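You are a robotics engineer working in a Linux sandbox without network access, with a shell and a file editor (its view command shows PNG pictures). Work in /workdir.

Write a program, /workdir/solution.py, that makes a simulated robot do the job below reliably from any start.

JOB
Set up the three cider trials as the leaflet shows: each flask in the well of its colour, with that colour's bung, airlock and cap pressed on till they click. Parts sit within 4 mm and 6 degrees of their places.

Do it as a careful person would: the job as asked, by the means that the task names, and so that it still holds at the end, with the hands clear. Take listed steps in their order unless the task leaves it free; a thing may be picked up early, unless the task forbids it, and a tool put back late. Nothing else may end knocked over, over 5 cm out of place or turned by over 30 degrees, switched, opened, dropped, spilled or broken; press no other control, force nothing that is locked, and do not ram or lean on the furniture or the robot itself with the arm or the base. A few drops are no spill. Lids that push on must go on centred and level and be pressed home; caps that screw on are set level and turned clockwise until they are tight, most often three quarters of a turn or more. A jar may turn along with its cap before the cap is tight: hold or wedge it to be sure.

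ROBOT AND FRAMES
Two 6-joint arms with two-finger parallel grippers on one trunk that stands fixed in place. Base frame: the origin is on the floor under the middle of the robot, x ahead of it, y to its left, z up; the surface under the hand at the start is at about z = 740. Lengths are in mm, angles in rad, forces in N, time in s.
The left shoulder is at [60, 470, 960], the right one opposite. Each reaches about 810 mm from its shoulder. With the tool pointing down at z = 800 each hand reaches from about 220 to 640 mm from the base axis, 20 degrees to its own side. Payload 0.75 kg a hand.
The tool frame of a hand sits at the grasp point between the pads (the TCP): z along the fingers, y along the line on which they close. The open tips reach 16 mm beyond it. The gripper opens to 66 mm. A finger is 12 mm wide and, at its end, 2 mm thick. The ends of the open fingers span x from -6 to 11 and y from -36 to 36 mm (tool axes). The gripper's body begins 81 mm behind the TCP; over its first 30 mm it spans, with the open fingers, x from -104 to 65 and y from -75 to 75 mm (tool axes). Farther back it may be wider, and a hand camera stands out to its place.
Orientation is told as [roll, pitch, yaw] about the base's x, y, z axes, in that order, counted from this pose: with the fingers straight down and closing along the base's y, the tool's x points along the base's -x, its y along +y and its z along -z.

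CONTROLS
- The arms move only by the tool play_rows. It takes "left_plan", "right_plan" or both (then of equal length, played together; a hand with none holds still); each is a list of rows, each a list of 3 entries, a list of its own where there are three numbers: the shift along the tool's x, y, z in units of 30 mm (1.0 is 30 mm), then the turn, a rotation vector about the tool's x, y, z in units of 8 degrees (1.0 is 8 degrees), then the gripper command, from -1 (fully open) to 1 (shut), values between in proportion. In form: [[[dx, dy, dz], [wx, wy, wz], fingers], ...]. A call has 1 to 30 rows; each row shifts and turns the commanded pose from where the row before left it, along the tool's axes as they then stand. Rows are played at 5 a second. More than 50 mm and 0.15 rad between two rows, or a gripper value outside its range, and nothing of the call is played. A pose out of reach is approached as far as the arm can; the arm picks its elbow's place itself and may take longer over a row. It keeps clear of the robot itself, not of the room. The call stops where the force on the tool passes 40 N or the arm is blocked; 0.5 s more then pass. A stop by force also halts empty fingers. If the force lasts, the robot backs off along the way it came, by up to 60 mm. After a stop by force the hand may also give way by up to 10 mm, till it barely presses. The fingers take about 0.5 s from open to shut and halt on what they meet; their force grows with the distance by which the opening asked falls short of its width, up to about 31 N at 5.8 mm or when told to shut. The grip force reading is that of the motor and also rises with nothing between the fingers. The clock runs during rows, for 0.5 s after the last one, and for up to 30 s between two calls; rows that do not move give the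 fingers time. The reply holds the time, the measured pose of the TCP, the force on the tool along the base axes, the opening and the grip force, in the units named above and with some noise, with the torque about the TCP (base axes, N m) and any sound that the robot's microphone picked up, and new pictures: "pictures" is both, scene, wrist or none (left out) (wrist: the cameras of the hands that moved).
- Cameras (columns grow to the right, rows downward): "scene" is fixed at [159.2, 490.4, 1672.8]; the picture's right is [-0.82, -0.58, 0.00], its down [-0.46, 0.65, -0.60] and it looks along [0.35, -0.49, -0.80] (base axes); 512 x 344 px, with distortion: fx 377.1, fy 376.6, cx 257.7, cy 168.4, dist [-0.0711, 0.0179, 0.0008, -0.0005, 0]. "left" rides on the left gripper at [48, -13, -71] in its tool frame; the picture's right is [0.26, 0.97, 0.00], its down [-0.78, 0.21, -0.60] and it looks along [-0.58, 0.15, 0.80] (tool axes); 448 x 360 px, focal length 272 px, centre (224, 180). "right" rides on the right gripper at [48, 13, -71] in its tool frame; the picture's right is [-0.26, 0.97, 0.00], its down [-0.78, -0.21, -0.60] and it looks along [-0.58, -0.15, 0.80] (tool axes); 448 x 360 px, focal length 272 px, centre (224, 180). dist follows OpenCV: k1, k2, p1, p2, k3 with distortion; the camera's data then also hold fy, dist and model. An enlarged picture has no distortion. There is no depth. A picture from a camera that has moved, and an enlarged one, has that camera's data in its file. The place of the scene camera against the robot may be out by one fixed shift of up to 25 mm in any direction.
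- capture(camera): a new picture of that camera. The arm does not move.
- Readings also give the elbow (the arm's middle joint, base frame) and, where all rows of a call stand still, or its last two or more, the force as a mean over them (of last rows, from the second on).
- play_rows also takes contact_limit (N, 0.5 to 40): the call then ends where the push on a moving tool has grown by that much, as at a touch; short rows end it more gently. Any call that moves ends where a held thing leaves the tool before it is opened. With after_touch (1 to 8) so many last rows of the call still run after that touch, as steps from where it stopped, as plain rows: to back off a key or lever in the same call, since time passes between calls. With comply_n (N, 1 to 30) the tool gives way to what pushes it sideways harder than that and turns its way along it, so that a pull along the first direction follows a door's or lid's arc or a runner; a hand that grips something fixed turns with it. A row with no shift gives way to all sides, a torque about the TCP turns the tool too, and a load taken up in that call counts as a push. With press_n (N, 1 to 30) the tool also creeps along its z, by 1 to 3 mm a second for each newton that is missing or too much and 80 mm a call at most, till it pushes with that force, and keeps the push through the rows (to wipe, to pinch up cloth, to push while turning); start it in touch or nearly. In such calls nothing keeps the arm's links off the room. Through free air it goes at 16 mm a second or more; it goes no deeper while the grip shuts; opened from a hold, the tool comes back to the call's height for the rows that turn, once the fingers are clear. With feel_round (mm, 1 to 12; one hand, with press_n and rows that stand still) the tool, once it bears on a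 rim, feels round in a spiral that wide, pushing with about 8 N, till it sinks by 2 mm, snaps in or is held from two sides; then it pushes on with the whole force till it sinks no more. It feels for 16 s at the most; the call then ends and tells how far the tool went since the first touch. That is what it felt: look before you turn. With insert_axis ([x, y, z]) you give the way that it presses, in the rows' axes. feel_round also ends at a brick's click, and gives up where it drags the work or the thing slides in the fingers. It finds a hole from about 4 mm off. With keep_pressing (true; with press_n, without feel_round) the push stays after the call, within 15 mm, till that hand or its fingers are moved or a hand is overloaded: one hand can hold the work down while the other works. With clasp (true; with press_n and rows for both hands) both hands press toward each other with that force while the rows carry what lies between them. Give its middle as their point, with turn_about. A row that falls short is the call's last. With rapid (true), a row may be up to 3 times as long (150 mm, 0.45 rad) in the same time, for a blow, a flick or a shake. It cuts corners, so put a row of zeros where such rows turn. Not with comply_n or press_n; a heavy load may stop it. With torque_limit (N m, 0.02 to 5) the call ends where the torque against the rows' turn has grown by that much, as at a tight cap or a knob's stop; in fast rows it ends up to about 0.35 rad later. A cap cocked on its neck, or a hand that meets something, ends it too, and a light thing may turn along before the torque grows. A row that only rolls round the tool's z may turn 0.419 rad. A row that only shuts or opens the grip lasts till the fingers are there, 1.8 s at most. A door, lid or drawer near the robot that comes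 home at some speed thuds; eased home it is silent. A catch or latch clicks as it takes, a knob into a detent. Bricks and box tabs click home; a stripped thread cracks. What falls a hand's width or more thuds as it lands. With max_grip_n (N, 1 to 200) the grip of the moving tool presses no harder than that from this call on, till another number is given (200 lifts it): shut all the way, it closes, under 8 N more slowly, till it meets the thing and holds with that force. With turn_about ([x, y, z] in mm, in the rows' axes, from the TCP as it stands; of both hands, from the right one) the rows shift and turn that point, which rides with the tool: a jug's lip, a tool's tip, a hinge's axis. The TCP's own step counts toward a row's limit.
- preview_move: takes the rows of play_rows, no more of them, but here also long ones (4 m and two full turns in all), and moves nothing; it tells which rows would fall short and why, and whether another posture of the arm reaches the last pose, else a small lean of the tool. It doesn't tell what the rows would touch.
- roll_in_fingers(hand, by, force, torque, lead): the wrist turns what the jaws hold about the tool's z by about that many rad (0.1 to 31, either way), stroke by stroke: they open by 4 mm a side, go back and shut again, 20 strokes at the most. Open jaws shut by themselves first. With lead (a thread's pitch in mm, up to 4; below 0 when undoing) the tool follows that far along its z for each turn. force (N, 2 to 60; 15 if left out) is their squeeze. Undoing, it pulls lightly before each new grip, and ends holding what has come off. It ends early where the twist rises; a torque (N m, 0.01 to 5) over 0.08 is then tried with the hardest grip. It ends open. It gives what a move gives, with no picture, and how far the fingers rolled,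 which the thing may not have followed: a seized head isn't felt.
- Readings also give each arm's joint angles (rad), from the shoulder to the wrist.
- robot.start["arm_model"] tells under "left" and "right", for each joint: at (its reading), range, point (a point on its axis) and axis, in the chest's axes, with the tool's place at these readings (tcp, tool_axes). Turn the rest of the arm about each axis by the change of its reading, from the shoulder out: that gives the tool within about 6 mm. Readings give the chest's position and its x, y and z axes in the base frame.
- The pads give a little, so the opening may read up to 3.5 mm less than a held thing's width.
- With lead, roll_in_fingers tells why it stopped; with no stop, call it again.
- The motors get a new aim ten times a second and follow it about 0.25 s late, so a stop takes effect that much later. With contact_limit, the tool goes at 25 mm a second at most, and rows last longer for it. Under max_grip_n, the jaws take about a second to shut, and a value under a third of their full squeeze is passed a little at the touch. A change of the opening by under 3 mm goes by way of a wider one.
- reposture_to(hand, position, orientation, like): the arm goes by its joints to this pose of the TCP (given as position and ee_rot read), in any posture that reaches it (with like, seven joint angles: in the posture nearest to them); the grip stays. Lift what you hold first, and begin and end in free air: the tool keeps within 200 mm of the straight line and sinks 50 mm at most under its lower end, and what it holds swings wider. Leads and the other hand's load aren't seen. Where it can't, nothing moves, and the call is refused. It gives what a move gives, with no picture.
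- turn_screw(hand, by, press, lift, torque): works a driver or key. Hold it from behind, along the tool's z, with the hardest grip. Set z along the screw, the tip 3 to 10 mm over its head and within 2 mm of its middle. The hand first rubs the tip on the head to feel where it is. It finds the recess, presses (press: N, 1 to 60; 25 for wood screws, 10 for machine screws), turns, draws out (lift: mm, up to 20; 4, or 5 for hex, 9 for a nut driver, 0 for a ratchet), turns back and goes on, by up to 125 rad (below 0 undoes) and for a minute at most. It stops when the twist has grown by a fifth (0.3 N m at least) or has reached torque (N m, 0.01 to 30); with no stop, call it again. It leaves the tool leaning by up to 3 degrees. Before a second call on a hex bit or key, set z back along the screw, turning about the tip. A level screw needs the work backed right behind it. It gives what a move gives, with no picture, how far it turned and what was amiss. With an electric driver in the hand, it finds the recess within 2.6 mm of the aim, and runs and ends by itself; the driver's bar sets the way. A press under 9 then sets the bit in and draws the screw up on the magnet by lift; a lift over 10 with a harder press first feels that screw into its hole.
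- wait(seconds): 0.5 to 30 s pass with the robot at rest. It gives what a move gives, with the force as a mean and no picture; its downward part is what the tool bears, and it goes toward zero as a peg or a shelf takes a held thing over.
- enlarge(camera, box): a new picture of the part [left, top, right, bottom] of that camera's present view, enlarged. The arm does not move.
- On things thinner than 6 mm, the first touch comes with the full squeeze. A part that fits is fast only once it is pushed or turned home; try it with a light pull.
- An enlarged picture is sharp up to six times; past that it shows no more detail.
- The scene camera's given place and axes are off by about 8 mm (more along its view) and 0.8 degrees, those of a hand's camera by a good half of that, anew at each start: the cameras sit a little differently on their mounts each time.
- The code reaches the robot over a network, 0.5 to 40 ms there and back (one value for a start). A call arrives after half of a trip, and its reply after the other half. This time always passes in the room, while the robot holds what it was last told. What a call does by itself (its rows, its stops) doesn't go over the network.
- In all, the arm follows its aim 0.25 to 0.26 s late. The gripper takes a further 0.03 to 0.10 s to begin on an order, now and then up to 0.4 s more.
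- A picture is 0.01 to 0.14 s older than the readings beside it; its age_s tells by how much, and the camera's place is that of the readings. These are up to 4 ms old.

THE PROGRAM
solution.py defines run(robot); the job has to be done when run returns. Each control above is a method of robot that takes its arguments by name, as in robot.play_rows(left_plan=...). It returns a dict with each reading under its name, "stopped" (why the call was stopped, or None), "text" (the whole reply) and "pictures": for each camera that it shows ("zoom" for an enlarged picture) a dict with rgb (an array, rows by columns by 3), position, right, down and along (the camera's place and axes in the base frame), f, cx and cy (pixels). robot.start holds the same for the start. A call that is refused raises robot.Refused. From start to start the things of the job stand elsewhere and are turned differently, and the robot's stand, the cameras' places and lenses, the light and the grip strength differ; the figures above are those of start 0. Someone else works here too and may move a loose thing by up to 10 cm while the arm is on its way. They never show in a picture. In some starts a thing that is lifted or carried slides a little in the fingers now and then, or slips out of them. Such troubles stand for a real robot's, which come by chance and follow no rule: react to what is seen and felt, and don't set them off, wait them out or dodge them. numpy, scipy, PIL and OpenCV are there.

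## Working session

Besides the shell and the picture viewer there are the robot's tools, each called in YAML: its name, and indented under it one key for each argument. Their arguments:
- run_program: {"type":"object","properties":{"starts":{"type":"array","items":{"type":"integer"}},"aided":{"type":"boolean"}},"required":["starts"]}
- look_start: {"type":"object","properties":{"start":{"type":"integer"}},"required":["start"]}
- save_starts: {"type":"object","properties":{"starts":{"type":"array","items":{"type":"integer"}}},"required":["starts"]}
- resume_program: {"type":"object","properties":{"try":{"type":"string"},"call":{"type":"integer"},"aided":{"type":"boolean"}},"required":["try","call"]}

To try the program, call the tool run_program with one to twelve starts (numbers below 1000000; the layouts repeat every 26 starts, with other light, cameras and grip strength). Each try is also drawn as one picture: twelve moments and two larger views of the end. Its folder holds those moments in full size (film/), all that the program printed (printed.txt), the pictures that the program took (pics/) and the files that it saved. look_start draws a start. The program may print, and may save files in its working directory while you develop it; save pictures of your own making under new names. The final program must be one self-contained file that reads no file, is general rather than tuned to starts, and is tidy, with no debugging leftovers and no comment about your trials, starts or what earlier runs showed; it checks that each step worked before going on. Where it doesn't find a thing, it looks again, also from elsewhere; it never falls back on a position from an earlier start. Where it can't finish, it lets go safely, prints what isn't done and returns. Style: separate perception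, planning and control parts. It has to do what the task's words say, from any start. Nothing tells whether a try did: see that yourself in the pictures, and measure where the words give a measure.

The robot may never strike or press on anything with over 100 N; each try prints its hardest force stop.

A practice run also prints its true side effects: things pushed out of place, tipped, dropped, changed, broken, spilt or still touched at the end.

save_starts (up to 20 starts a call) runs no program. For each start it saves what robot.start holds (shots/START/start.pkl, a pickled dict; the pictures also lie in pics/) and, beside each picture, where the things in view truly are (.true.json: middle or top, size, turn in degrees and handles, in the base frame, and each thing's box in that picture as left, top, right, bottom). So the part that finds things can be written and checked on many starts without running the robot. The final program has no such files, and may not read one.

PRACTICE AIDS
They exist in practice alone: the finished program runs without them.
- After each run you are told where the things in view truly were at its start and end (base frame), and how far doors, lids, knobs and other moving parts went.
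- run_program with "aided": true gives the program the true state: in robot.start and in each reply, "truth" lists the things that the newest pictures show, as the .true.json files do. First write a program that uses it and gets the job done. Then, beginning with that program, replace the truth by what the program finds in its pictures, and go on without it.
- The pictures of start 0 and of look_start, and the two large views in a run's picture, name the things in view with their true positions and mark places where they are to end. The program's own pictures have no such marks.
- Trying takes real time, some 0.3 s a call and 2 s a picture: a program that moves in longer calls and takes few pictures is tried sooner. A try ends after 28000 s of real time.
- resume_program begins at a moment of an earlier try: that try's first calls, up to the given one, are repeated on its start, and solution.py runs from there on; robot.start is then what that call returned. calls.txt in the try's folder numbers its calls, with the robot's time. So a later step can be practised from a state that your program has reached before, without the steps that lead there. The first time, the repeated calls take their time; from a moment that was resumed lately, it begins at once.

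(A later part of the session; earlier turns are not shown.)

```bash
cd /workdir; sed -n 340,350p src/a_geometry.py; sed -n 1,130p src/b_perception.py; echo ......; sed -n 412,440p src/b_perception.py
```

```text
        for j, (axis, pivot, first) in enumerate(joints, start=1):
            lever = sum(mass * (centre - pivot) for mass, centre in masses[first:])
            torques[..., j] = GRAVITY / 1000 * (lever[..., 0] * axis[..., 1] - lever[..., 1] * axis[..., 0])
        return torques

    def forearm_solid(self, q):
        elbow, _, forearm, _ = self.links(q)
        sides = (-FOREARM_RADIUS, FOREARM_RADIUS)
        return Solid(transform(make_pose(elbow, forearm), box((-40, self.fore), sides, sides)))


# ======================================================================================
# Perception
# ======================================================================================

class Lens:
    """How a camera's view maps to its picture."""

    def __init__(self, data):
        self.focal, self.centre = data["f"], np.array([data["cx"], data["cy"]])
        self.size = np.array(data["rgb"].shape[1::-1])

    def project(self, camera, points):
        local = (points - camera[:3, 3]) @ camera[:3, :3]
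        return self.centre + self.focal * local[..., :2] / np.maximum(local[..., 2:], 1.0)

    def rays(self, camera, pixels):
        flat = (np.atleast_2d(pixels) - self.centre) / self.focal
        return np.column_stack([flat, np.ones(len(flat))]) @ camera[:3, :3].T

    def on_plane(self, camera, pixel, z):
        """Where the pixel's ray meets the level plane, or None."""
        ray = self.rays(camera, pixel)[0]
        length = (z - camera[2, 3]) / min(ray[2], -1e-6)
        return camera[:3, 3] + ray * length if 0 < length < 1200 else None

    def contains(self, pixels, border=3):
        return np.all((pixels > border) & (pixels < self.size - border), axis=-1)


class Picture(Lens):
    """A hand camera's picture, with the arms' states when it was taken."""

    def __init__(self, hand, data, states):
        super().__init__(data)
        self.hand, self.states, self.rgb = hand, states, data["rgb"]

    def sort_colours(self, gains):
        """Makes a mask and a map of strength for each colour, and paler masks for glare and lettered labels."""
        smooth = cv2.GaussianBlur((self.rgb * (gains / np.float32(255))).astype(np.float32), (0, 0), 0.6)
        hue, saturation, self.value = cv2.split(cv2.cvtColor(smooth, cv2.COLOR_RGB2HSV))

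        def mask(first_hue, last_hue, least_saturation):
            in_range = (hue - first_hue) % 360 < (last_hue - first_hue) % 360
            return (in_range & (saturation > least_saturation) & (self.value > 0.1)).astype(np.uint8)

        self.masks = {"red": mask(340, 13, 0.38), "green": mask(80, 165, 0.22), "blue": mask(200, 245, 0.36),
                      "wood": mask(18, 44, 0.26), "foam": mask(28, 75, 0.1)}
        self.pale = {"red": mask(320, 13, 0.2), "green": mask(72, 175, 0.12), "blue": mask(195, 290, 0.2)}
        self.labels = {name: pale & cv2.dilate(self.masks[name], np.ones((21, 21))) for name, pale in self.pale.items()}
        r, g, b = cv2.split(smooth)
        self.strength = {"red": r - 2 * g + b, "green": 2 * g - r - b, "blue": b - (r + g) / 2, "wood": r - b}


def sample(image, pixels):
    return ndimage.map_coordinates(image, [pixels[..., 1] - 0.5, pixels[..., 0] - 0.5],
                                   order=1, mode="nearest", output=np.float32)


def white_balance(images):
    """Gains that make the table grey."""
    pixels = np.vstack([image[::4, ::4].reshape(-1, 3) for image in images]).astype(np.float32)
    top = pixels.max(axis=1)
    grey = np.median(pixels[(np.ptp(pixels, axis=1) < 0.25 * top) & (top > 80) & (top < 245)], axis=0)
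    return np.nan_to_num(grey.mean() / grey, nan=1.0)


def find_edges(mask, strength, pixels, normals, reach):
    """How far along each outward normal the mask ends, and whether it does so within reach."""
    steps = np.arange(-reach - 2, reach + 2.01, 0.5)
    lines = pixels[:, None] + normals[:, None] * steps[None, :, None]
    inside = sample(mask, lines) > 0.5
    leaves = (inside[:, :-1] & ~inside[:, 1:])[:, 4:-4]
    nearest = np.where(leaves, np.abs(steps[4:-5] + 0.25), np.inf).argmin(axis=1) + 4
    window = nearest[:, None] + np.arange(-4, 5)
    fall = np.take_along_axis(-np.diff(sample(strength, lines), axis=1), window, axis=1)
    weight = np.maximum(fall, 0) ** 2 + 1e-9
    return (weight * (steps[window] + 0.25)).sum(axis=1) / weight.sum(axis=1), leaves.any(axis=1)


def polygon_normals(polygon):
    """Outward normals of a convex polygon's sides."""
    sides = np.roll(polygon, -1, axis=0) - polygon
    normals = np.column_stack([sides[:, 1], -sides[:, 0]])
    normals /= np.linalg.norm(normals, axis=1, keepdims=True) + 1e-9
    return normals * np.sign((normals * (polygon - polygon.mean(axis=0))).sum())


def hull_order(pixels):
    return cv2.convexHull(pixels.astype(np.float32), returnPoints=False)[:, 0]


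def covered(hull_pixels, pixels, margin):
    """Which pixels lie within the margin of the convex hull of the others."""
    polygon = hull_pixels[hull_order(hull_pixels)]
    normals = polygon_normals(polygon)
    return (pixels @ normals.T - (polygon * normals).sum(axis=1)).max(axis=1) < margin


def silhouette(sections, project):
    """Points on the outline of a union of convex sections, with its normals in the picture."""
    images = [project(section) for section in sections]
    all_points, all_normals = [], []
    for section, image in zip(sections, images):
        order = hull_order(image)
        corners, polygon = section[order], image[order]
        lengths = np.linalg.norm(np.roll(polygon, -1, axis=0) - polygon, axis=1) + 1e-9
        run = np.concatenate([[0], np.cumsum(lengths)])
        stations = np.linspace(0, run[-1], int(np.clip(run[-1] / 2, 16, 64)), endpoint=False)
        side = np.searchsorted(run, stations, "right") - 1
        share = ((stations - run[side]) / lengths[side])[:, None]
        points = corners[side] * (1 - share) + np.roll(corners, -1, axis=0)[side] * share
        free = np.ones(len(points), bool)
        for neighbour in images:
            if neighbour is not image:
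                free &= ~covered(neighbour, project(points), 0.7)
        all_points.append(points[free])
        all_normals.append(polygon_normals(polygon)[side][free])
    return np.vstack(all_points), np.vstack(all_normals)


def ring_outline(project):
    """Both edges of a well's painted ring."""
    inner, outer = (circle(radius, 0, 40) for radius in RING_RADII)
    normals = [polygon_normals(project(edge)) for edge in (inner, outer)]
    normals = [n + np.roll(n, 1, axis=0) for n in normals]
    normals = np.vstack([-normals[0], normals[1]])
    return np.vstack([inner, outer]), normals / (np.linalg.norm(normals, axis=1, keepdims=True) + 1e-9)


def band_outline(project, eye):
......
                if lengths.min() > 120 and norm(ends[0] - ends[1]) < 5:
                    points.append(np.mean(ends, axis=0))
    return np.reshape(points, (-1, 3))


def find_leaflet(points):
    """The leaning sheet on which most of the raised points lie, as a solid, or None."""
    points = points[(points[:, 2] > TABLE + 15) & (points[:, 2] < TABLE + LEAFLET_HEIGHT)]
    if len(points) < 15:
        return None
    fits = []
    for yaw in np.arange(-35, 35.1, 0.5) * DEG:
        local = points @ turn_z(yaw)
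        feet = local[:, 0] - (local[:, 2] - TABLE) * np.tan(LEAFLET_LEAN)
        votes = np.exp(-0.5 * ((feet[:, None] - feet) / 4) ** 2)
        on_sheet = votes[votes.sum(axis=1).argmax()] > 0.2
        fits.append((votes.sum(axis=1).max(), yaw, np.median(feet[on_sheet]), local[on_sheet, 1]))
    strength, yaw, foot, along = max(fits, key=lambda fit: fit[0])
    if strength < 12:
        return None
    within = (along > along[:, None] - 5) & (along < along[:, None] + LEAFLET_WIDTH - 15)
    first, last = np.percentile(along[within[within.sum(axis=1).argmax()]], [2, 98])
    sides = (min(last + 15 - LEAFLET_WIDTH, first - 15), max(first - 15 + LEAFLET_WIDTH, last + 15))
    top = box((foot + LEAFLET_HEIGHT * np.tan(LEAFLET_LEAN),), sides, (TABLE + LEAFLET_HEIGHT,))
    return Solid(np.vstack([box((foot, foot + LEAFLET_DEPTH), sides, (TABLE,)), top]) @ turn_z(yaw).T)
```

```bash
cd /workdir; cat src/c_world.py
```

```text
class Filter:
    """An iterated Kalman filter over blocks of numbers."""

    def __init__(self):
        self.x, self.cov = np.zeros(0), np.zeros((0, 0))

    def add(self, spread):
        block = np.arange(len(self.x), len(self.x) + len(spread))
        self.x = np.pad(self.x, (0, len(spread)))
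        self.cov = np.pad(self.cov, (0, len(spread)))
        self.fade(block, 0.0, spread)
        return block

    def fade(self, block, keep, spread):
        """Keeps that share of what is known of a block and lets the rest start anew."""
        self.x[block] *= keep
        self.cov[block] *= keep
        self.cov[:, block] *= keep
        self.cov[block, block] += (1 - keep ** 2) * np.square(spread)

    def slopes(self, function, active, x):
        value = function(x)
        columns = []
        for index in active:
            moved = x.copy()
            moved[index] += 1e-4
            columns.append((function(moved) - value) / 1e-4)
        return value, np.column_stack(columns)

    def derive(self, block, function, active, spread):
        """Makes a block a function of the active numbers, plus fresh noise."""
        value, slopes = self.slopes(function, active, self.x)
        step = np.eye(len(self.x))
        step[block] = 0
        step[np.ix_(block, active)] = slopes
        self.x[block] = value
        self.cov = step @ self.cov @ step.T
        self.cov[block, block] += np.square(spread)

    def update(self, residuals, active, gate=np.inf):
        """Takes in whitened residuals unless they contradict what is known by more than the gate."""
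        prior = self.cov[np.ix_(active, active)]
        weight = np.linalg.inv(prior)
        change, x = np.zeros(len(active)), self.x.copy()
        for _ in range(3):
            value, slopes = self.slopes(residuals, active, x)
            posterior = np.linalg.inv(weight + slopes.T @ slopes)
            change = posterior @ slopes.T @ (slopes @ change - value)
            x[active] = self.x[active] + change
        if change @ weight @ change > gate:
            return False
        gain = self.cov[:, active] @ weight
        self.x += gain @ change
        self.cov += gain @ (posterior - prior) @ gain.T
        self.cov = (self.cov + self.cov.T) / 2
        return True


@dataclass
class ArmState:
    """What an arm's motors read, and the mass that it carries."""
    q: np.ndarray
    opening: float
    torques: np.ndarray


class ArmModel:
    """Where a hand and its camera truly are, given the readings and the filter's numbers."""

    DRIFT = np.array([1.3, 1.3, 1.3, 0.25 * DEG, 0.25 * DEG, 0.25 * DEG])

    def __init__(self, kinematics, lens, mount, estimate):
        self.kinematics, self.lens, self.nominal_mount, self.estimate = kinematics, lens, mount, estimate
        self.gains = np.ones(3)
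        self.offsets = estimate.add(np.array([0.6, 0.6, 0.8, 2.5, 2.5, 2.5]) * DEG)
        self.flex = estimate.add([1e-5, 0.002, 0.002, 0.012, 0.012, 1e-5])
        self.drift = estimate.add(self.DRIFT)
        self.fingers = estimate.add([1.0, 1.0, 1.0])
        self.mounting = estimate.add([4, 4, 4, 0.4 * DEG, 0.4 * DEG, 0.4 * DEG])
        self.numbers = np.arange(self.offsets[0], self.mounting[-1] + 1)
        self.state = None

    def take(self, state):
        """Takes a new reading; the part of the error that no joint explains fades with travel."""
        if self.state is not None:
            travel = np.abs(state.q - self.state.q).sum() / 1.2
            travel += np.abs(state.torques - self.state.torques).sum() / 8
            self.estimate.fade(self.drift, np.exp(-travel), self.DRIFT)
        self.state = state

    def tool(self, x=None):
        x, state = self.estimate.x if x is None else x, self.state
        pose = self.kinematics.forward(state.q + x[self.offsets] + x[self.flex] * state.torques)
        drift = x[self.drift]
        return make_pose(transform(pose, x[self.fingers]) + drift[:3], rotation(drift[3:]) @ pose[:3, :3])

    def mount(self, x=None):
        change = (self.estimate.x if x is None else x)[self.mounting]
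        return make_pose(self.nominal_mount[:3, 3] + change[:3], rotation(change[3:]) @ self.nominal_mount[:3, :3])

    def camera(self, x=None):
        return self.tool(x) @ self.mount(x)

    def posture(self, tools):
        """True postures for the poses; NaN where the arm should not go."""
        q = self.kinematics.solve(tools)
        return np.where(self.kinematics.allows(q - self.estimate.x[self.offsets])[..., None], q, np.nan)

    def reading_for(self, tools, load):
        """The joint readings with which the hand will truly be at the poses."""
        x = self.estimate.x
        axes = rotation(-x[self.drift][3:]) @ tools[..., :3, :3]
        q = self.kinematics.solve(make_pose(tools[..., :3, 3] - x[self.drift][:3] - axes @ x[self.fingers], axes))
        return q - x[self.offsets] - x[self.flex] * self.kinematics.gravity(q, load)


@dataclass(eq=False)
class Thing:
    """A thing of the job. Its place is None (unknown), "table", "stack" or the hand that holds it."""
    kind: str
    colour: str
    numbers: np.ndarray
    base: np.ndarray = None
    place: str = None
    last_seen: np.ndarray = None
    trust: int = 0
    clicked: bool = False

    @property
    def shape(self):
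        return SHAPES[self.kind]

    @property
    def is_fast(self):
        return self.clicked and self.place == "stack"

    def __str__(self):
        return f"{self.colour} {self.kind}"


class World:
    """All that is known of the arms and the things, kept up to date from the pictures."""

    def __init__(self, start):
        self.estimate = Filter()
        self.arms = {}
        for hand in HANDS:
            kinematics = Kinematics(start["arm_model"][hand], np.array(start["chest position"]))
            data = start["pictures"][hand]
            axes = Rotation.from_matrix(np.column_stack([data["right"], data["down"], data["along"]]))
            mount = inverse(read_pose(start, hand)) @ make_pose(data["position"], axes.as_matrix())
            self.arms[hand] = ArmModel(kinematics, Lens(data), mount, self.estimate)
        names = [(kind, colour) for kind in ("well",) + STACK for colour in COLOURS] + [("stand", "wood")]
        self.things = {name: Thing(*name, self.estimate.add(np.ones(5))) for name in names}
        self.leaflet = None
        self.mishaps = []

    # ---- where things are

    def known(self, *kinds):
        return [t for t in self.things.values() if t.place and (not kinds or t.kind in kinds)]

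    def held_by(self, hand):
        return next((t for t in self.things.values() if t.place == hand), None)

    def load(self, hand):
        held = self.held_by(hand)
        return held.shape.mass if held else 0.0

    def carried_skin(self, hand):
        """Points on what a hand holds, in its tool frame."""
        held = self.held_by(hand)
        return transform(self.local_pose(held), held.shape.skin) if held else np.zeros((0, 3))

    def support(self, thing):
        """The thing on which this one is to sit."""
        return self.things[(("well",) + STACK)[STACK.index(thing.kind)], thing.colour]

    def local_pose(self, thing, x=None):
        return nudged(thing.base, (self.estimate.x if x is None else x)[thing.numbers])

    def pose(self, thing, x=None):
        if thing.is_fast:
            return self.seat(thing, x)
        local = self.local_pose(thing, x)
        return self.arms[thing.place].tool(x) @ local if thing.place in HANDS else local

    def numbers(self, thing):
        """The filter's numbers on which the thing's pose depends."""
        if thing.is_fast:
            return self.numbers(self.support(thing))
        return np.union1d(thing.numbers, self.arms[thing.place].numbers) if thing.place in HANDS else thing.numbers

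    def seat(self, thing, x=None):
        """The pose of the thing when it is home, on its support or where that is to be."""
        below = self.support(thing)
        under = self.pose(below, x) if below.kind == "well" or below.place == "stack" else self.seat(below, x)
        return make_pose(transform(under, UP * SEAT_HEIGHT[thing.kind]), under[:3, :3])

    def off_seat(self, thing):
        return self.pose(thing)[:3, 3] - self.seat(thing)[:3, 3]

    def mark_centre(self, thing):
        return transform(self.pose(thing), thing.shape.marks[-1].mean(axis=0))

    def solids_of(self, thing, pose=None):
        pose = self.pose(thing) if pose is None else pose
        return [solid.at(pose) for solid in thing.shape.body]

    def rack(self):
        wells = [self.pose(well)[:3, 3] for well in self.known("well")]
        if len(wells) < 2:
            return []
        axes = turn_z(azimuth_of(wells[-1] - wells[-2]))
        sides = (-RACK_REACH, RACK_REACH)
        around = box(sides, sides, (-RACK_HEIGHT, -1.5)) @ axes.T
        return [Solid(np.vstack([well * [1, 1, 0] + (TABLE + RACK_HEIGHT) * UP + around for well in wells]))]

    def furniture(self):
        return self.rack() + ([self.leaflet] if self.leaflet else [])

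    def ledges(self):
        """What a small part may rest on besides the table."""
        return self.rack() + [solid for stand in self.known("stand") for solid in self.solids_of(stand)]

    def floor_under(self, kind, pose):
        """The height of what a thing in that pose seems to rest on."""
        middle = transform(pose, UP * SHAPES[kind].height / 2)
        floors = [ledge.top for ledge in self.ledges() if kind in PARTS
                  and ledge.distance(np.array([[*middle[:2], ledge.top - 1]]))[0] < 8]
        return min([TABLE] + floors, key=lambda floor: abs(floor + REST_HEIGHT[kind] - pose[2, 3]))

    def arm_solids(self, hand):
        arm = self.arms[hand]
        return (finger_solids(arm.tool(), arm.state.opening) + [solid.at(arm.tool()) for solid in HAND_BODY]
                + [arm.kinematics.forearm_solid(arm.state.q)])

    def scene_for(self, thing, hand):
        """What may hide the thing from a hand's camera, but for that hand's own fingers."""
        solids = self.arm_solids(other(hand)) + (self.furniture() if thing.kind != "well" else [])
        marks = []
        for neighbour in self.known():
            if neighbour is not thing:
                solids += self.solids_of(neighbour)
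                if neighbour.colour == thing.colour and neighbour.kind not in ("well", "flask"):
                    marks += [transform(self.pose(neighbour), mark) for mark in neighbour.shape.marks]
        return Scene(solids, marks)

    def with_fingers(self, scene, hand, tool=None):
        arm = self.arms[hand]
        fingers = finger_solids(arm.tool() if tool is None else tool, arm.state.opening)
        return Scene(scene.solids + fingers, scene.same_colour)

    # ---- changes of place

    def carry_over(self, thing, place, source, active, spread):
        """Gives the thing the source's pose, and an uncertainty that follows the source's."""
        base = source(self.estimate.x)

        def change(x):
            after = source(x)
            return np.concatenate([after[:3, 3] - base[:3, 3], rotation_vector(inverse(base) @ after)[:2]])

        self.estimate.derive(thing.numbers, change, active, spread)
        thing.place, thing.base = place, base

    def loosen(self, thing, changes):
        """Allows for independent changes of a thing's pose, one in each row."""
        self.estimate.cov[np.ix_(thing.numbers, thing.numbers)] += changes.T @ changes

    def may_have_slid(self, thing, shift, turn):
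        """A held thing can slide along the pads and swing about the line between them."""
        swing = turn * np.append(np.cross([0, 1, 0], self.local_pose(thing)[:3, 3]), [0, 1])
        self.loosen(thing, np.vstack([np.diag([shift, 0, shift, 0, 0]), swing]))

    def may_have_shifted(self, colour):
        """A flask has some play in its well."""
        self.loosen(self.things["flask", colour], np.diag([1.0, 1.0, 0, 0.1 * DEG, 0.1 * DEG]))

    def grasped(self, thing, hand, square):
        """The fingers have shut on the thing. A square grip centres it; any other may also have turned it."""
        arm = self.arms[hand]
        before = inverse(arm.tool()) @ self.pose(thing)
        spin = make_pose(axes=turn_z(np.arctan2(-before[1, 0], before[1, 1])))
        spread = [0.7, 10, 0.7, 0.3, 1.5 * DEG] if square else [3, 6, 3, 8 * DEG, 8 * DEG]
        self.carry_over(thing, hand, lambda x: inverse(arm.tool(x)) @ self.pose(thing, x) @ spin,
                        np.union1d(arm.numbers, thing.numbers), spread)
        if square:
            self.estimate.update(lambda x: self.local_pose(thing, x)[1, 2:] / [0.6 * DEG, 0.4], thing.numbers)

    def released(self, thing, place):
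        """The thing has been let go of where the hand held it, on the table or on its stack."""
        pose = self.pose(thing)
        spin = make_pose(axes=turn_z(np.arctan2(-pose[2, 0], pose[2, 1]) if is_lying(pose) else 0.0))
        self.carry_over(thing, place, lambda x: self.pose(thing, x) @ spin, self.numbers(thing),
                        [2, 2, 3, 3 * DEG, 3 * DEG])
        thing.trust = 2
        if not thing.is_fast:
            height = TABLE + REST_HEIGHT[thing.kind] if place == "table" else self.seat(thing)[2, 3]
            tipping = [2] if is_lying(pose) else [0, 1]
            self.estimate.update(lambda x: np.append(self.pose(thing, x)[2, tipping] / (0.2 * DEG),
                                                     (self.pose(thing, x)[2, 3] - height) / 0.6), thing.numbers)

    def heard_click(self):
        for part in filter(None, map(self.held_by, HANDS)):
            if part.kind in PARTS and norm(self.off_seat(part)) < SEAT_DEPTH[part.kind] + 5:
                part.clicked = True

    def lost(self, thing):
        thing.last_seen, thing.place, thing.clicked = self.pose(thing)[:3, 3], None, False
        thing.last_seen[2] = TABLE

    # ---- pictures

    @contextlib.contextmanager
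    def looking_back(self):
        """Lets the arms be put where they were for earlier pictures, and brings them back after."""
        now = {hand: arm.state for hand, arm in self.arms.items()}
        yield
        self.recall(now)

    def recall(self, states):
        for hand, state in states.items():
            self.arms[hand].take(state)

    def review(self, pictures, things=None):
        with self.looking_back():
            for picture in pictures:
                self.recall(picture.states)
                self.observe(picture, things)

    def calibrate_camera(self, pictures):
        """Finds a camera's colour cast, and its place on the hand from the fingers, which stay dark."""
        first, arm = pictures[0], self.arms[pictures[0].hand]
        arm.gains = white_balance([picture.rgb for picture in pictures])
        darkest = cv2.GaussianBlur(np.max([p.rgb for p in pictures], axis=(0, 3)) / np.float32(255), (0, 0), 0.6)
        before = self.estimate.x.copy(), self.estimate.cov.copy()
        for reach in (40, 30, 20, 12, 8, 5, 3, 2):
            points, normals, edges = finger_edges(darkest, first, arm.mount(), reach)
            self.estimate.x, self.estimate.cov = before[0].copy(), before[1].copy()
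            self.estimate.update(
                lambda x: ((first.project(arm.mount(x), points) - edges) * normals).sum(axis=1) / (0.3 * reach),
                arm.mounting)

    def locate_leaflet(self, pictures):
        shots = []
        with self.looking_back():
            for picture in pictures:
                self.recall(picture.states)
                shots.append((picture, self.arms[picture.hand].camera()))
        self.leaflet = find_leaflet(triangulate(shots))

    def fuse(self, thing, sighting, picture, gate):
        """Takes a sighting into the filter. An outline's errors are far from independent."""
        arm, count = self.arms[picture.hand], len(sighting.points)
        noise = np.hypot(0.5, 0.25 * sighting.scale) * np.sqrt(max(count / 12, 1))
        swelling = np.hypot(0.4, 0.25 * sighting.scale)
        common = 1 - 1 / np.sqrt(1 + count * (swelling / noise) ** 2)
        turn = self.pose(thing)[:3, :3].T @ sighting.pose[:3, :3]
        points = sighting.points @ (shortest_turn(turn[:, 2], UP) @ turn).T

        def residuals(x):
            pixels = picture.project(arm.camera(x), transform(self.pose(thing, x), points))
            off = ((pixels - sighting.edges) * sighting.normals).sum(axis=1)
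            return (off - common * off.mean()) / noise

        return self.estimate.update(residuals, np.union1d(arm.numbers, self.numbers(thing)), gate)

    def spread_in(self, thing, picture):
        """How far the thing may be from where the picture's camera expects it."""
        arm, pose = self.arms[picture.hand], self.pose(thing)
        camera = arm.camera()

        def change(x):
            seen = camera @ inverse(arm.camera(x)) @ self.pose(thing, x)
            return np.concatenate([seen[:3, 3] - pose[:3, 3], rotation_vector(inverse(pose) @ seen)[:2]])

        active = np.union1d(arm.numbers, self.numbers(thing))
        slopes = self.estimate.slopes(change, active, self.estimate.x)[1]
        return np.sqrt(np.diag(slopes @ self.estimate.cov[np.ix_(active, active)] @ slopes.T))

    def share_in_sight(self, thing, hand, tool=None, lens=None, scene=None):
        """How much of a thing's outline a hand's camera should see."""
        arm = self.arms[hand]
        camera = (arm.tool() if tool is None else tool) @ arm.mount()
        scene = self.with_fingers(scene or self.scene_for(thing, hand), hand, tool)
        return outline(thing.kind, self.pose(thing), lens or arm.lens, camera, scene)[2].mean()

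    def track(self, thing, picture):
        """The thing's outline near where it should be, or None."""
        spread = 1.5 * self.spread_in(thing, picture) + [1, 1, 1, 0.01, 0.01]
        scene = self.with_fingers(self.scene_for(thing, picture.hand), picture.hand)
        sighting = fit_outline(thing.kind, thing.colour, self.pose(thing), spread, np.clip(2 * spread[:3].max(), 4, 20),
                               picture, self.arms[picture.hand].camera(), scene)
        good = sighting and sighting.match > MATCH_TO_TRACK[thing.kind] and sighting.in_sight > 0.25
        return sighting if good else None

    def seems_there(self, thing, picture):
        """Whether a part whose outline cannot be fitted shows its colour where it should be."""
        scene = self.with_fingers(self.scene_for(thing, picture.hand), picture.hand)
        return thing.kind in PARTS and shows_colour(thing.kind, thing.colour, self.pose(thing), picture,
                                                    self.arms[picture.hand].camera(), scene)

    def fits_in(self, thing, pose):
        """Whether a thing could lie there without cutting into anything that is as sure to be there."""
        if thing.kind == "well":
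            return on_table(pose[:3, 3])
        skin = transform(pose, thing.shape.skin)
        neighbours = self.known("flask") if thing.kind == "flask" else self.known()
        solids = self.furniture() + [solid for neighbour in neighbours if neighbour is not thing
                                     for solid in self.solids_of(neighbour)]
        return on_table(pose[:3, 3]) and all(solid.distance(skin).min() > -7 for solid in solids)

    def candidates(self, thing, picture):
        """Sightings, good or poor, of what may be the thing anywhere on the table; the best first."""
        arm = self.arms[picture.hand]
        camera, scene = arm.camera(), self.with_fingers(self.scene_for(thing, picture.hand), picture.hand)
        mask = picture.masks[thing.colour].copy()
        for mark in scene.same_colour + (
                [solid.corners for solid in self.rack()] if thing.kind == "stand" else []):
            if np.all((mark - camera[:3, 3]) @ camera[:3, 2] > 20):
                corners = picture.project(camera, mark)
                cv2.fillConvexPoly(mask, corners[hull_order(corners)].astype(np.int32), 0)
        guesses = (template_guesses if thing.kind in ("well", "stand") else blob_guesses)(thing.kind, mask, picture, camera)
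        for ledge in self.ledges() if thing.kind in PARTS else ():
            guesses += [guess for guess in blob_guesses(thing.kind, mask, picture, camera, ledge.top)
                        if self.floor_under(thing.kind, guess) == ledge.top]
        doubt = 3 if thing.kind == "well" else 1
        reach = {"flask": 20, "stand": 14, "airlock": 7}.get(thing.kind, 10)
        sightings = []
        for guess in guesses:
            spread = resting_spread(guess, 20, 4 * doubt, 1.5 * DEG * doubt)
            sighting = fit_outline(thing.kind, thing.colour, guess, spread, reach, picture, camera, scene)
            if not sighting or not self.fits_in(thing, sighting.pose):
                continue
            if thing.kind in ("bung", "cap") and top_has_hole(sighting, picture, camera) is (thing.kind == "cap"):
                continue
            if thing.kind == "flask" and not shows_foam(sighting, picture, camera):
                continue
            sightings.append(sighting)
        return sorted(sightings, key=lambda sighting: -sighting.score)

    def discover(self, thing, sighting, picture):
        """Takes a thing as resting on the table where it was sighted."""
        if thing.place == "table" and angle_between(sighting.pose[:3, 2], self.pose(thing)[:3, 2]) < 0.3:
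            if self.fuse(thing, sighting, picture, gate=25):
                return True
        floor = self.floor_under(thing.kind, sighting.pose)
        thing.place = "table"
        thing.base = resting_pose(thing.kind, sighting.pose[:3, 3], azimuth_of(sighting.pose[:3, 2]), floor)
        height, tilt = (1.0, 2 * DEG) if thing.kind == "airlock" or floor > TABLE else (0.4, 0.2 * DEG)
        if is_lying(thing.base) != is_lying(sighting.pose):
            thing.base, height = make_pose(sighting.pose[:3, 3]), 5.0
        self.estimate.fade(thing.numbers, 0.0, resting_spread(thing.base, 30, height, tilt))
        if not self.fuse(thing, sighting, picture, gate=40):
            self.lost(thing)
            return False
        thing.trust = 0
        for neighbour in self.known(*PARTS) if thing.kind == "flask" else ():
            if neighbour.place == "table" and not self.fits_in(neighbour, self.pose(neighbour)):
                self.lost(neighbour)
        return True

    def observe(self, picture, things=None):
        """Updates what the picture shows; tells for each thing if it was seen, missing or unclear (None)."""
        picture.sort_colours(self.arms[picture.hand].gains)
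        things = list(self.things.values()) if things is None else things
        result, doubtful = dict.fromkeys(things), [thing for thing in things if not thing.place]
        for thing in [thing for thing in things if thing.place]:
            expected = self.share_in_sight(thing, picture.hand, lens=picture)
            if expected < 0.3:
                continue
            sighting = self.track(thing, picture)
            if sighting and self.fuse(thing, sighting, picture, gate=40):
                result[thing] = True
            elif expected > 0.6:
                result[thing] = None if self.seems_there(thing, picture) else False
                if thing.place == "table":
                    doubtful.append(thing)
        for thing in doubtful:
            found = next((sighting for sighting in self.candidates(thing, picture) if sighting.convincing), None)
            if found:
                result[thing] = self.discover(thing, found, picture)
        for thing, seen in result.items():
            if seen is not None and thing.place:
                thing.trust = min(thing.trust + (1 if seen else -1), 3)
                if thing.trust <= 0 and thing.place == "table":
                    self.lost(thing)
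        return result


def read_pose(reply, hand):
    axes = Rotation.from_euler("xyz", reply[f"{hand}_ee_rot"]).as_matrix() @ FINGERS_DOWN
    return make_pose(reply[f"{hand}_position"], axes)
```

```bash
cd /workdir; cat src/d_planning.py | head -330
```

```text
# ======================================================================================
# Planning
# ======================================================================================

ROBOT_BODY = [Solid(box((-300, 185), (-700, 700), (600, 838)))] + [
    Solid(box((-60, 150), (y - 90, y + 90), (800, 1030))) for y in (-470, 470)]
STRAY_FLASK = Solid(revolved([(140, 0), (140, SHAPES["flask"].height)]))
FINGER_GAP = 7.0
EASY_TORQUE, MOST_TORQUE = 10.8, 11.8
TIP_CENTRE = np.array([np.mean(TIP_X), 0, TIP_Z])


class Room:
    """The table and a set of solids to keep clear of."""

    ENOUGH = 60.0

    def __init__(self, solids):
        self.solids = solids
        self.lows = np.array([solid.corners.min(axis=0) for solid in self.solids])
        self.highs = np.array([solid.corners.max(axis=0) for solid in self.solids])

    def gap(self, points, enough=ENOUGH):
        """The least distance of the points from the solids, up to what is enough."""
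        lows, highs, least = self.lows - enough, self.highs + enough, enough
        for i in np.nonzero(np.all((lows < points.max(axis=0)) & (highs > points.min(axis=0)), axis=1))[0]:
            near = points[np.all((points > lows[i]) & (points < highs[i]), axis=1)]
            least = self.solids[i].distance(near).min(initial=least)
        return least

    def clearance(self, kinematics, q, opening, load=()):
        """How free an arm is; the farther a part is from the fingertips, the more room it asks for."""
        elbow, wrist, _, tool = kinematics.links(q)
        fingers, body = transform(tool, finger_skin(opening)), transform(tool, BODY_SKIN)
        gaps = [self.gap(fingers), fingers[:, 2].min() - TABLE + 8,
                self.gap(body) - 4, body[:, 2].min() - TABLE - 4,
                self.gap(np.linspace((elbow + wrist) / 2, wrist, 6), 2 * self.ENOUGH) - FOREARM_RADIUS - 8]
        if len(load):
            carried = transform(tool, load)
            gaps += [self.gap(carried), carried[:, 2].min() - TABLE]
        return min(gaps)


@dataclass(eq=False)
class Grip:
    """The tool's pose in a round thing's frame, up to a spin about the thing's axis.

    The fingers come down at least as far apart as the opening, and shut to between the two widths.
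    """
    pose: np.ndarray
    widths: tuple
    opening: float
    cost: float = 0.0
    square: bool = True


def grips_on(width, floor, overshoot, tilts, flips=(0,)):
    """Grips square to the axis, whose fingertips end at the floor's height and reach a little past it."""
    grips = []
    for tilt, flip in itertools.product(np.array(tilts) * DEG, flips):
        axes = leaning(0, tilt) @ turn_z(flip * np.pi)
        tip = np.array([overshoot, 0, np.ptp(TIP_X) / 2]) * np.sin(tilt) + UP * floor
        grips.append(Grip(make_pose(tip - axes @ TIP_CENTRE, axes), (width, width), width + 2 * FINGER_GAP))
    return grips


GRIPS = {
    "flask": grips_on(36, 104, 12, range(0, 61, 5)),
    "bung": grips_on(34, 19, 7, range(0, 56, 5)),
    "cap": grips_on(39, 3.5, 7, range(0, 56, 5)),
    "airlock": grips_on(32, 44, 9, range(10, 91, 5), flips=(0, 1)),
}

# Where else a part can be held: the height of a point on its axis, the tool's tilts from the axis (degrees),
# the width there, and a cost.
HOLDS = {
    "flask": [],
    "bung": [(24, range(0, 66, 5), 34, 0.5)],
    "cap": [(10, range(0, 66, 5), 39, 0.5)],
    "airlock": [*((height, range(30, 151, 10), 32, 0.5) for height in (39, 49, 60, 70)),
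                (21, range(60, 151, 5), 15.6, 1.0), (8, range(60, 121, 10), 7.6, 3.0)],
}


@functools.cache
def makeshift_grips(kind):
    """Grips that only serve to move a part: on any hold, also askew or with one finger close by."""
    skin, grips = np.vstack([solid.surface(3) for solid in SHAPES[kind].body]), []
    for height, tilts, width, cost in HOLDS[kind]:
        for tilt, roll in itertools.product(tilts, range(0, 360, 10)):
            axes = leaning(0, tilt * DEG) @ turn_z(roll * DEG)
            skew = np.arcsin(min(abs(axes[2, 1]), 1)) / DEG
            pose = make_pose(UP * height - axes @ (TIP_CENTRE - 4.5 * UP), axes)
            local = transform(inverse(pose), skin)
            between = local[covered(FINGER_END[:, ::2], local[:, ::2], 0.0), 1]
            spare = np.ptp(between) - width
            for gaps in ((6, 6), (2, 8), (8, 2)) if skew < 36 and -2 < spare < 14 else ():
                low, high = between.min() - gaps[0], between.max() + gaps[1]
                price = cost + 0.1 * abs(spare) + (skew / 24) ** 2 + 1.5 * (gaps[0] != gaps[1])
                if high - low < FULL_OPENING and (tilt or roll == 0):
                    grips.append(Grip(shifted(pose, axes[:, 1] * (low + high) / 2), (width, width + max(spare, 0)),
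                                      high - low, price, square=False))
    return grips


@dataclass
class Stance:
    """A hand holding a thing at one place, and how wide it can open there."""
    hand: str
    grip: Grip
    pose: np.ndarray
    tool: np.ndarray
    q: np.ndarray
    opening: float
    cost: float


class Site:
    """A place of a thing, with the best stance there for each hand and grip."""

    GOOD_CLEARANCE = 10.0

    def __init__(self, world, kind, pose, room, grips=None, pressing=False, spins=None, least_clearance=2.0, floor=1.0):
        self.world, self.room, self.least_clearance, self.floor = world, room, least_clearance, TABLE + floor
        self.grips = GRIPS[kind] if grips is None else grips
        if spins is None:
            spins = np.arange(-150, -29, 3) if is_lying(pose) else np.arange(0, 360, 7.5)
        self.poses = pose @ make_pose(axes=turn_z(np.array(spins) * DEG))
        self.tools = self.poses @ np.reshape([grip.pose for grip in self.grips], (-1, 1, 4, 4))
        self.rise = 45.0 + (WELL_DEPTH if kind == "flask" else 0)
        common = 3.2 * self.tools[..., 2, 1] ** 2 + 0.5 * (1 - self.tools[..., 2, 2] ** 2) * (1 + pressing)
        common += np.array([grip.cost for grip in self.grips])[:, None]
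        for mishap in world.mishaps:
            common += 2.0 * np.all(np.abs(self.tools - mishap)[..., 2:] < [0.25, 15], axis=(-1, -2))
        self.postures, self.costs, self.stances = {}, {}, {}
        for hand, arm in world.arms.items():
            q, above = arm.posture(self.tools), arm.posture(backed_out(self.tools, self.rise))
            cost = common + arm.kinematics.strain(q, pressing) + 0.5 * np.abs(q - above).max(axis=-1)
            if kind == "flask":
                torque = arm.kinematics.gravity(q, SHAPES[kind].mass)[..., 1]
                cost += np.where(pressing & (torque > MOST_TORQUE), np.inf, (torque - EASY_TORQUE).clip(0) ** 2)
            self.postures[hand], self.costs[hand] = q, np.nan_to_num(cost, nan=np.inf, posinf=np.inf)

    def bounds(self, hand):
        return self.costs[hand].min(axis=1)

    def stance(self, hand, index):
        if (hand, index) not in self.stances:
            best = None
            for spin in np.argsort(self.costs[hand][index]):
                if self.costs[hand][index, spin] >= (best.cost if best else np.inf):
                    break
                best = cheapest(best, self.tried(hand, index, spin))
            self.stances[hand, index] = best
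        return self.stances[hand, index]

    def tried(self, hand, index, spin):
        arm, grip, tool = self.world.arms[hand], self.grips[index], self.tools[index, spin]
        q = self.postures[hand][index, spin]

        def clearance(opening):
            if transform(tool, finger_skin(opening))[:, 2].min() < self.floor:
                return -np.inf
            least = self.room.clearance(arm.kinematics, q, opening)
            for distance in (20, self.rise) if least > self.least_clearance else ():
                above = arm.kinematics.solve(backed_out(tool, distance))
                least = min(least, self.room.clearance(arm.kinematics, above, opening))
            return least

        least = clearance(grip.opening)
        if least < self.least_clearance:
            return None
        openings = (opening for opening in (FULL_OPENING, min(grip.opening + 8, FULL_OPENING))
                    if clearance(opening) > min(least, self.GOOD_CLEARANCE) - 0.5)
        cost = self.costs[hand][index, spin] + 2 * (max(self.GOOD_CLEARANCE - least, 0) / 8) ** 2 + max(-least, 0)
        return Stance(hand, grip, self.poses[spin], tool, q, next(openings, grip.opening), cost)


@dataclass
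class Transfer:
    """The stances in which one hand takes a thing and, unless it is to go onto the table, puts it home."""
    take: Stance
    bring: Stance = None

    @property
    def cost(self):
        return self.take.cost + (self.bring.cost if self.bring else 0.0)


def cheapest(*options):
    return min(filter(None, options), key=lambda option: option.cost, default=None)


def transfer_bounds(*sites):
    return sorted((bound, hand, index) for hand in HANDS
                  for index, bound in enumerate(sum(site.bounds(hand) for site in sites)))


def best_transfer(*sites, limit=np.inf):
    """The best hand and grip for one site, or for two one after the other; None if they cost over the limit."""
    best = None
    for bound, hand, index in transfer_bounds(*sites):
        if bound >= limit:
            break
        stances = list(itertools.takewhile(bool, (site.stance(hand, index) for site in sites)))
        if len(stances) == len(sites) and Transfer(*stances).cost < limit:
            best = Transfer(*stances)
            limit = best.cost
    return best


class Roadmap:
    """Finds a short free path for one arm, through raised postures or, if need be, through random ones."""

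    MARGIN = 24.0
    HEIGHTS = (870, 930, 990, 1050, 1110)

    def __init__(self, world, hand, room, goal, tight_way):
        self.world, self.room, self.arm, self.tight_way = world, room, world.arms[hand], tight_way
        self.kinematics, self.held, self.load = self.arm.kinematics, world.held_by(hand), world.carried_skin(hand)
        self.nodes, self.legs = [self.kinematics.solve(self.arm.tool()), goal], {}
        self.ends = [(self.kinematics.forward(q)[:3, 3], self.clearance(q)) for q in self.nodes]

    def clearance(self, q):
        return self.room.clearance(self.kinematics, q, self.arm.state.opening, self.load)

    def is_free(self, q):
        """Near its ends a path may be as tight as they are."""
        position = self.kinematics.forward(q)[:3, 3]
        needs = (gap - 2 + 0.2 * max(norm(position - at) - self.tight_way, 0) for at, gap in self.ends)
        return self.clearance(q) >= min(self.MARGIN, *needs)

    def upright(self, postures):
        """The postures, turned about the tool so that a held flask stands upright."""
        if not self.held or self.held.kind != "flask":
            return postures
        tools, axis = self.kinematics.forward(postures), self.world.local_pose(self.held)[:3, 2]
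        for tool in tools:
            tool[:3, :3] = shortest_turn(tool[:3, :3] @ axis, UP) @ tool[:3, :3]
        return self.kinematics.solve(tools)

    def add(self, postures):
        postures = self.upright(np.reshape(postures, (-1, 6)))
        self.nodes += [q for q in postures[self.kinematics.allows(postures)] if self.is_free(q)]

    def raised(self, q):
        """The posture at greater heights, drawn in as far as it must be."""
        tool, inward = self.kinematics.forward(q), -turn_z(q[0])[:, 0] * np.arange(0, 200, 20)[:, None]
        for height in self.HEIGHTS:
            postures = self.arm.posture(shifted(tool, inward + UP * (height - tool[2, 3])))
            if height > tool[2, 3] + 25:
                yield from postures[np.abs(postures - q).max(axis=1) < 1.3][:1]

    def free_leg(self, a, b):
        """Postures from one to the other by the joints; None if the arm cannot go that way."""
        leg = np.vstack([a, self.upright(np.linspace(a, b, int(self.kinematics.effort(a, b) / 20) + 2)[1:])])
        if self.held and self.held.kind == "flask":
            torques = self.kinematics.gravity(leg, self.held.shape.mass)[:, 1]
            if not (self.kinematics.allows(leg[1:], slack=0.1).all() and np.abs(np.diff(leg, axis=0)).max() < 0.4
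                    and torques.max() < max(MOST_TORQUE, torques[0], torques[-1]) + 0.1):
                return None
        return leg if all(map(self.is_free, leg[1:-1])) else None

    def search(self):
        """Tries the shortest path that is left, again and again, till all its legs are free."""
        nodes = np.array(self.nodes)
        lengths = self.kinematics.effort(*np.broadcast_arrays(nodes[:, None], nodes)) + 40
        while True:
            distances, following = dijkstra(lengths.T, indices=1, return_predecessors=True)
            if np.isinf(distances[0]):
                return None
            node, legs = 0, []
            while node != 1:
                pair = node, following[node]
                if pair not in self.legs:
                    self.legs[pair] = self.free_leg(*nodes[list(pair)])
                if self.legs[pair] is None:
                    lengths[pair] = lengths[pair[::-1]] = np.inf
                    break
                legs.append(self.legs[pair])
                node = pair[1]
            else:
                return legs

    def path(self):
        start, goal = self.nodes
        if np.isnan(self.nodes).any():
            return None
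        self.add([q for anchor in (start, (start + goal) / 2, goal) for q in self.raised(anchor)])
        if legs := self.search():
            return legs
        random = np.random.default_rng(0)
        for spread, anchor in itertools.product((0.12, 0.3), (start, (start + goal) / 2, goal)):
            self.add(anchor + random.normal(0, spread, (20, 6)))
        return self.search()


class Planner:
    """Decides, from the world model alone, how things are taken, where they go and how to look."""

    DETOUR_COST, DEAD_END = 3.0, 10.0
    ROLLING_MARGIN = 5.0

    def __init__(self, world):
        self.world = world

    def room(self, without=(), arm=None):
        """The furniture, the things that no hand holds, and an arm if one is named. Airlocks roll off at a touch."""
        solids = ROBOT_BODY + self.world.furniture() + (self.world.arm_solids(arm) if arm else [])
        for thing in self.world.known():
            if thing not in without and (thing.place not in HANDS or thing.place == arm):
                rolls = thing.kind == "airlock" and thing.place == "table"
                solids += [solid.grown(self.ROLLING_MARGIN * rolls) for solid in self.world.solids_of(thing)]
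        for flask in (self.world.things["flask", colour] for colour in COLOURS):
            if not flask.place and flask.last_seen is not None:
                solids.append(STRAY_FLASK.at(make_pose(flask.last_seen)))
        return Room(solids)

    def later_room(self, thing):
        """The room as it may be when the thing's turn has come, with the stacks built that high."""
        solids = ROBOT_BODY + self.world.furniture()
        for neighbour in self.world.known("stand", *STACK):
            if neighbour is not thing:
                level = STACK.index(neighbour.kind) if neighbour.kind in STACK else np.inf
                if level <= STACK.index(thing.kind):
                    solids += self.world.solids_of(neighbour, self.world.seat(neighbour))
                if level >= STACK.index(thing.kind) and neighbour.place == "table":
                    solids += self.world.solids_of(neighbour)
        return Room(solids)
```

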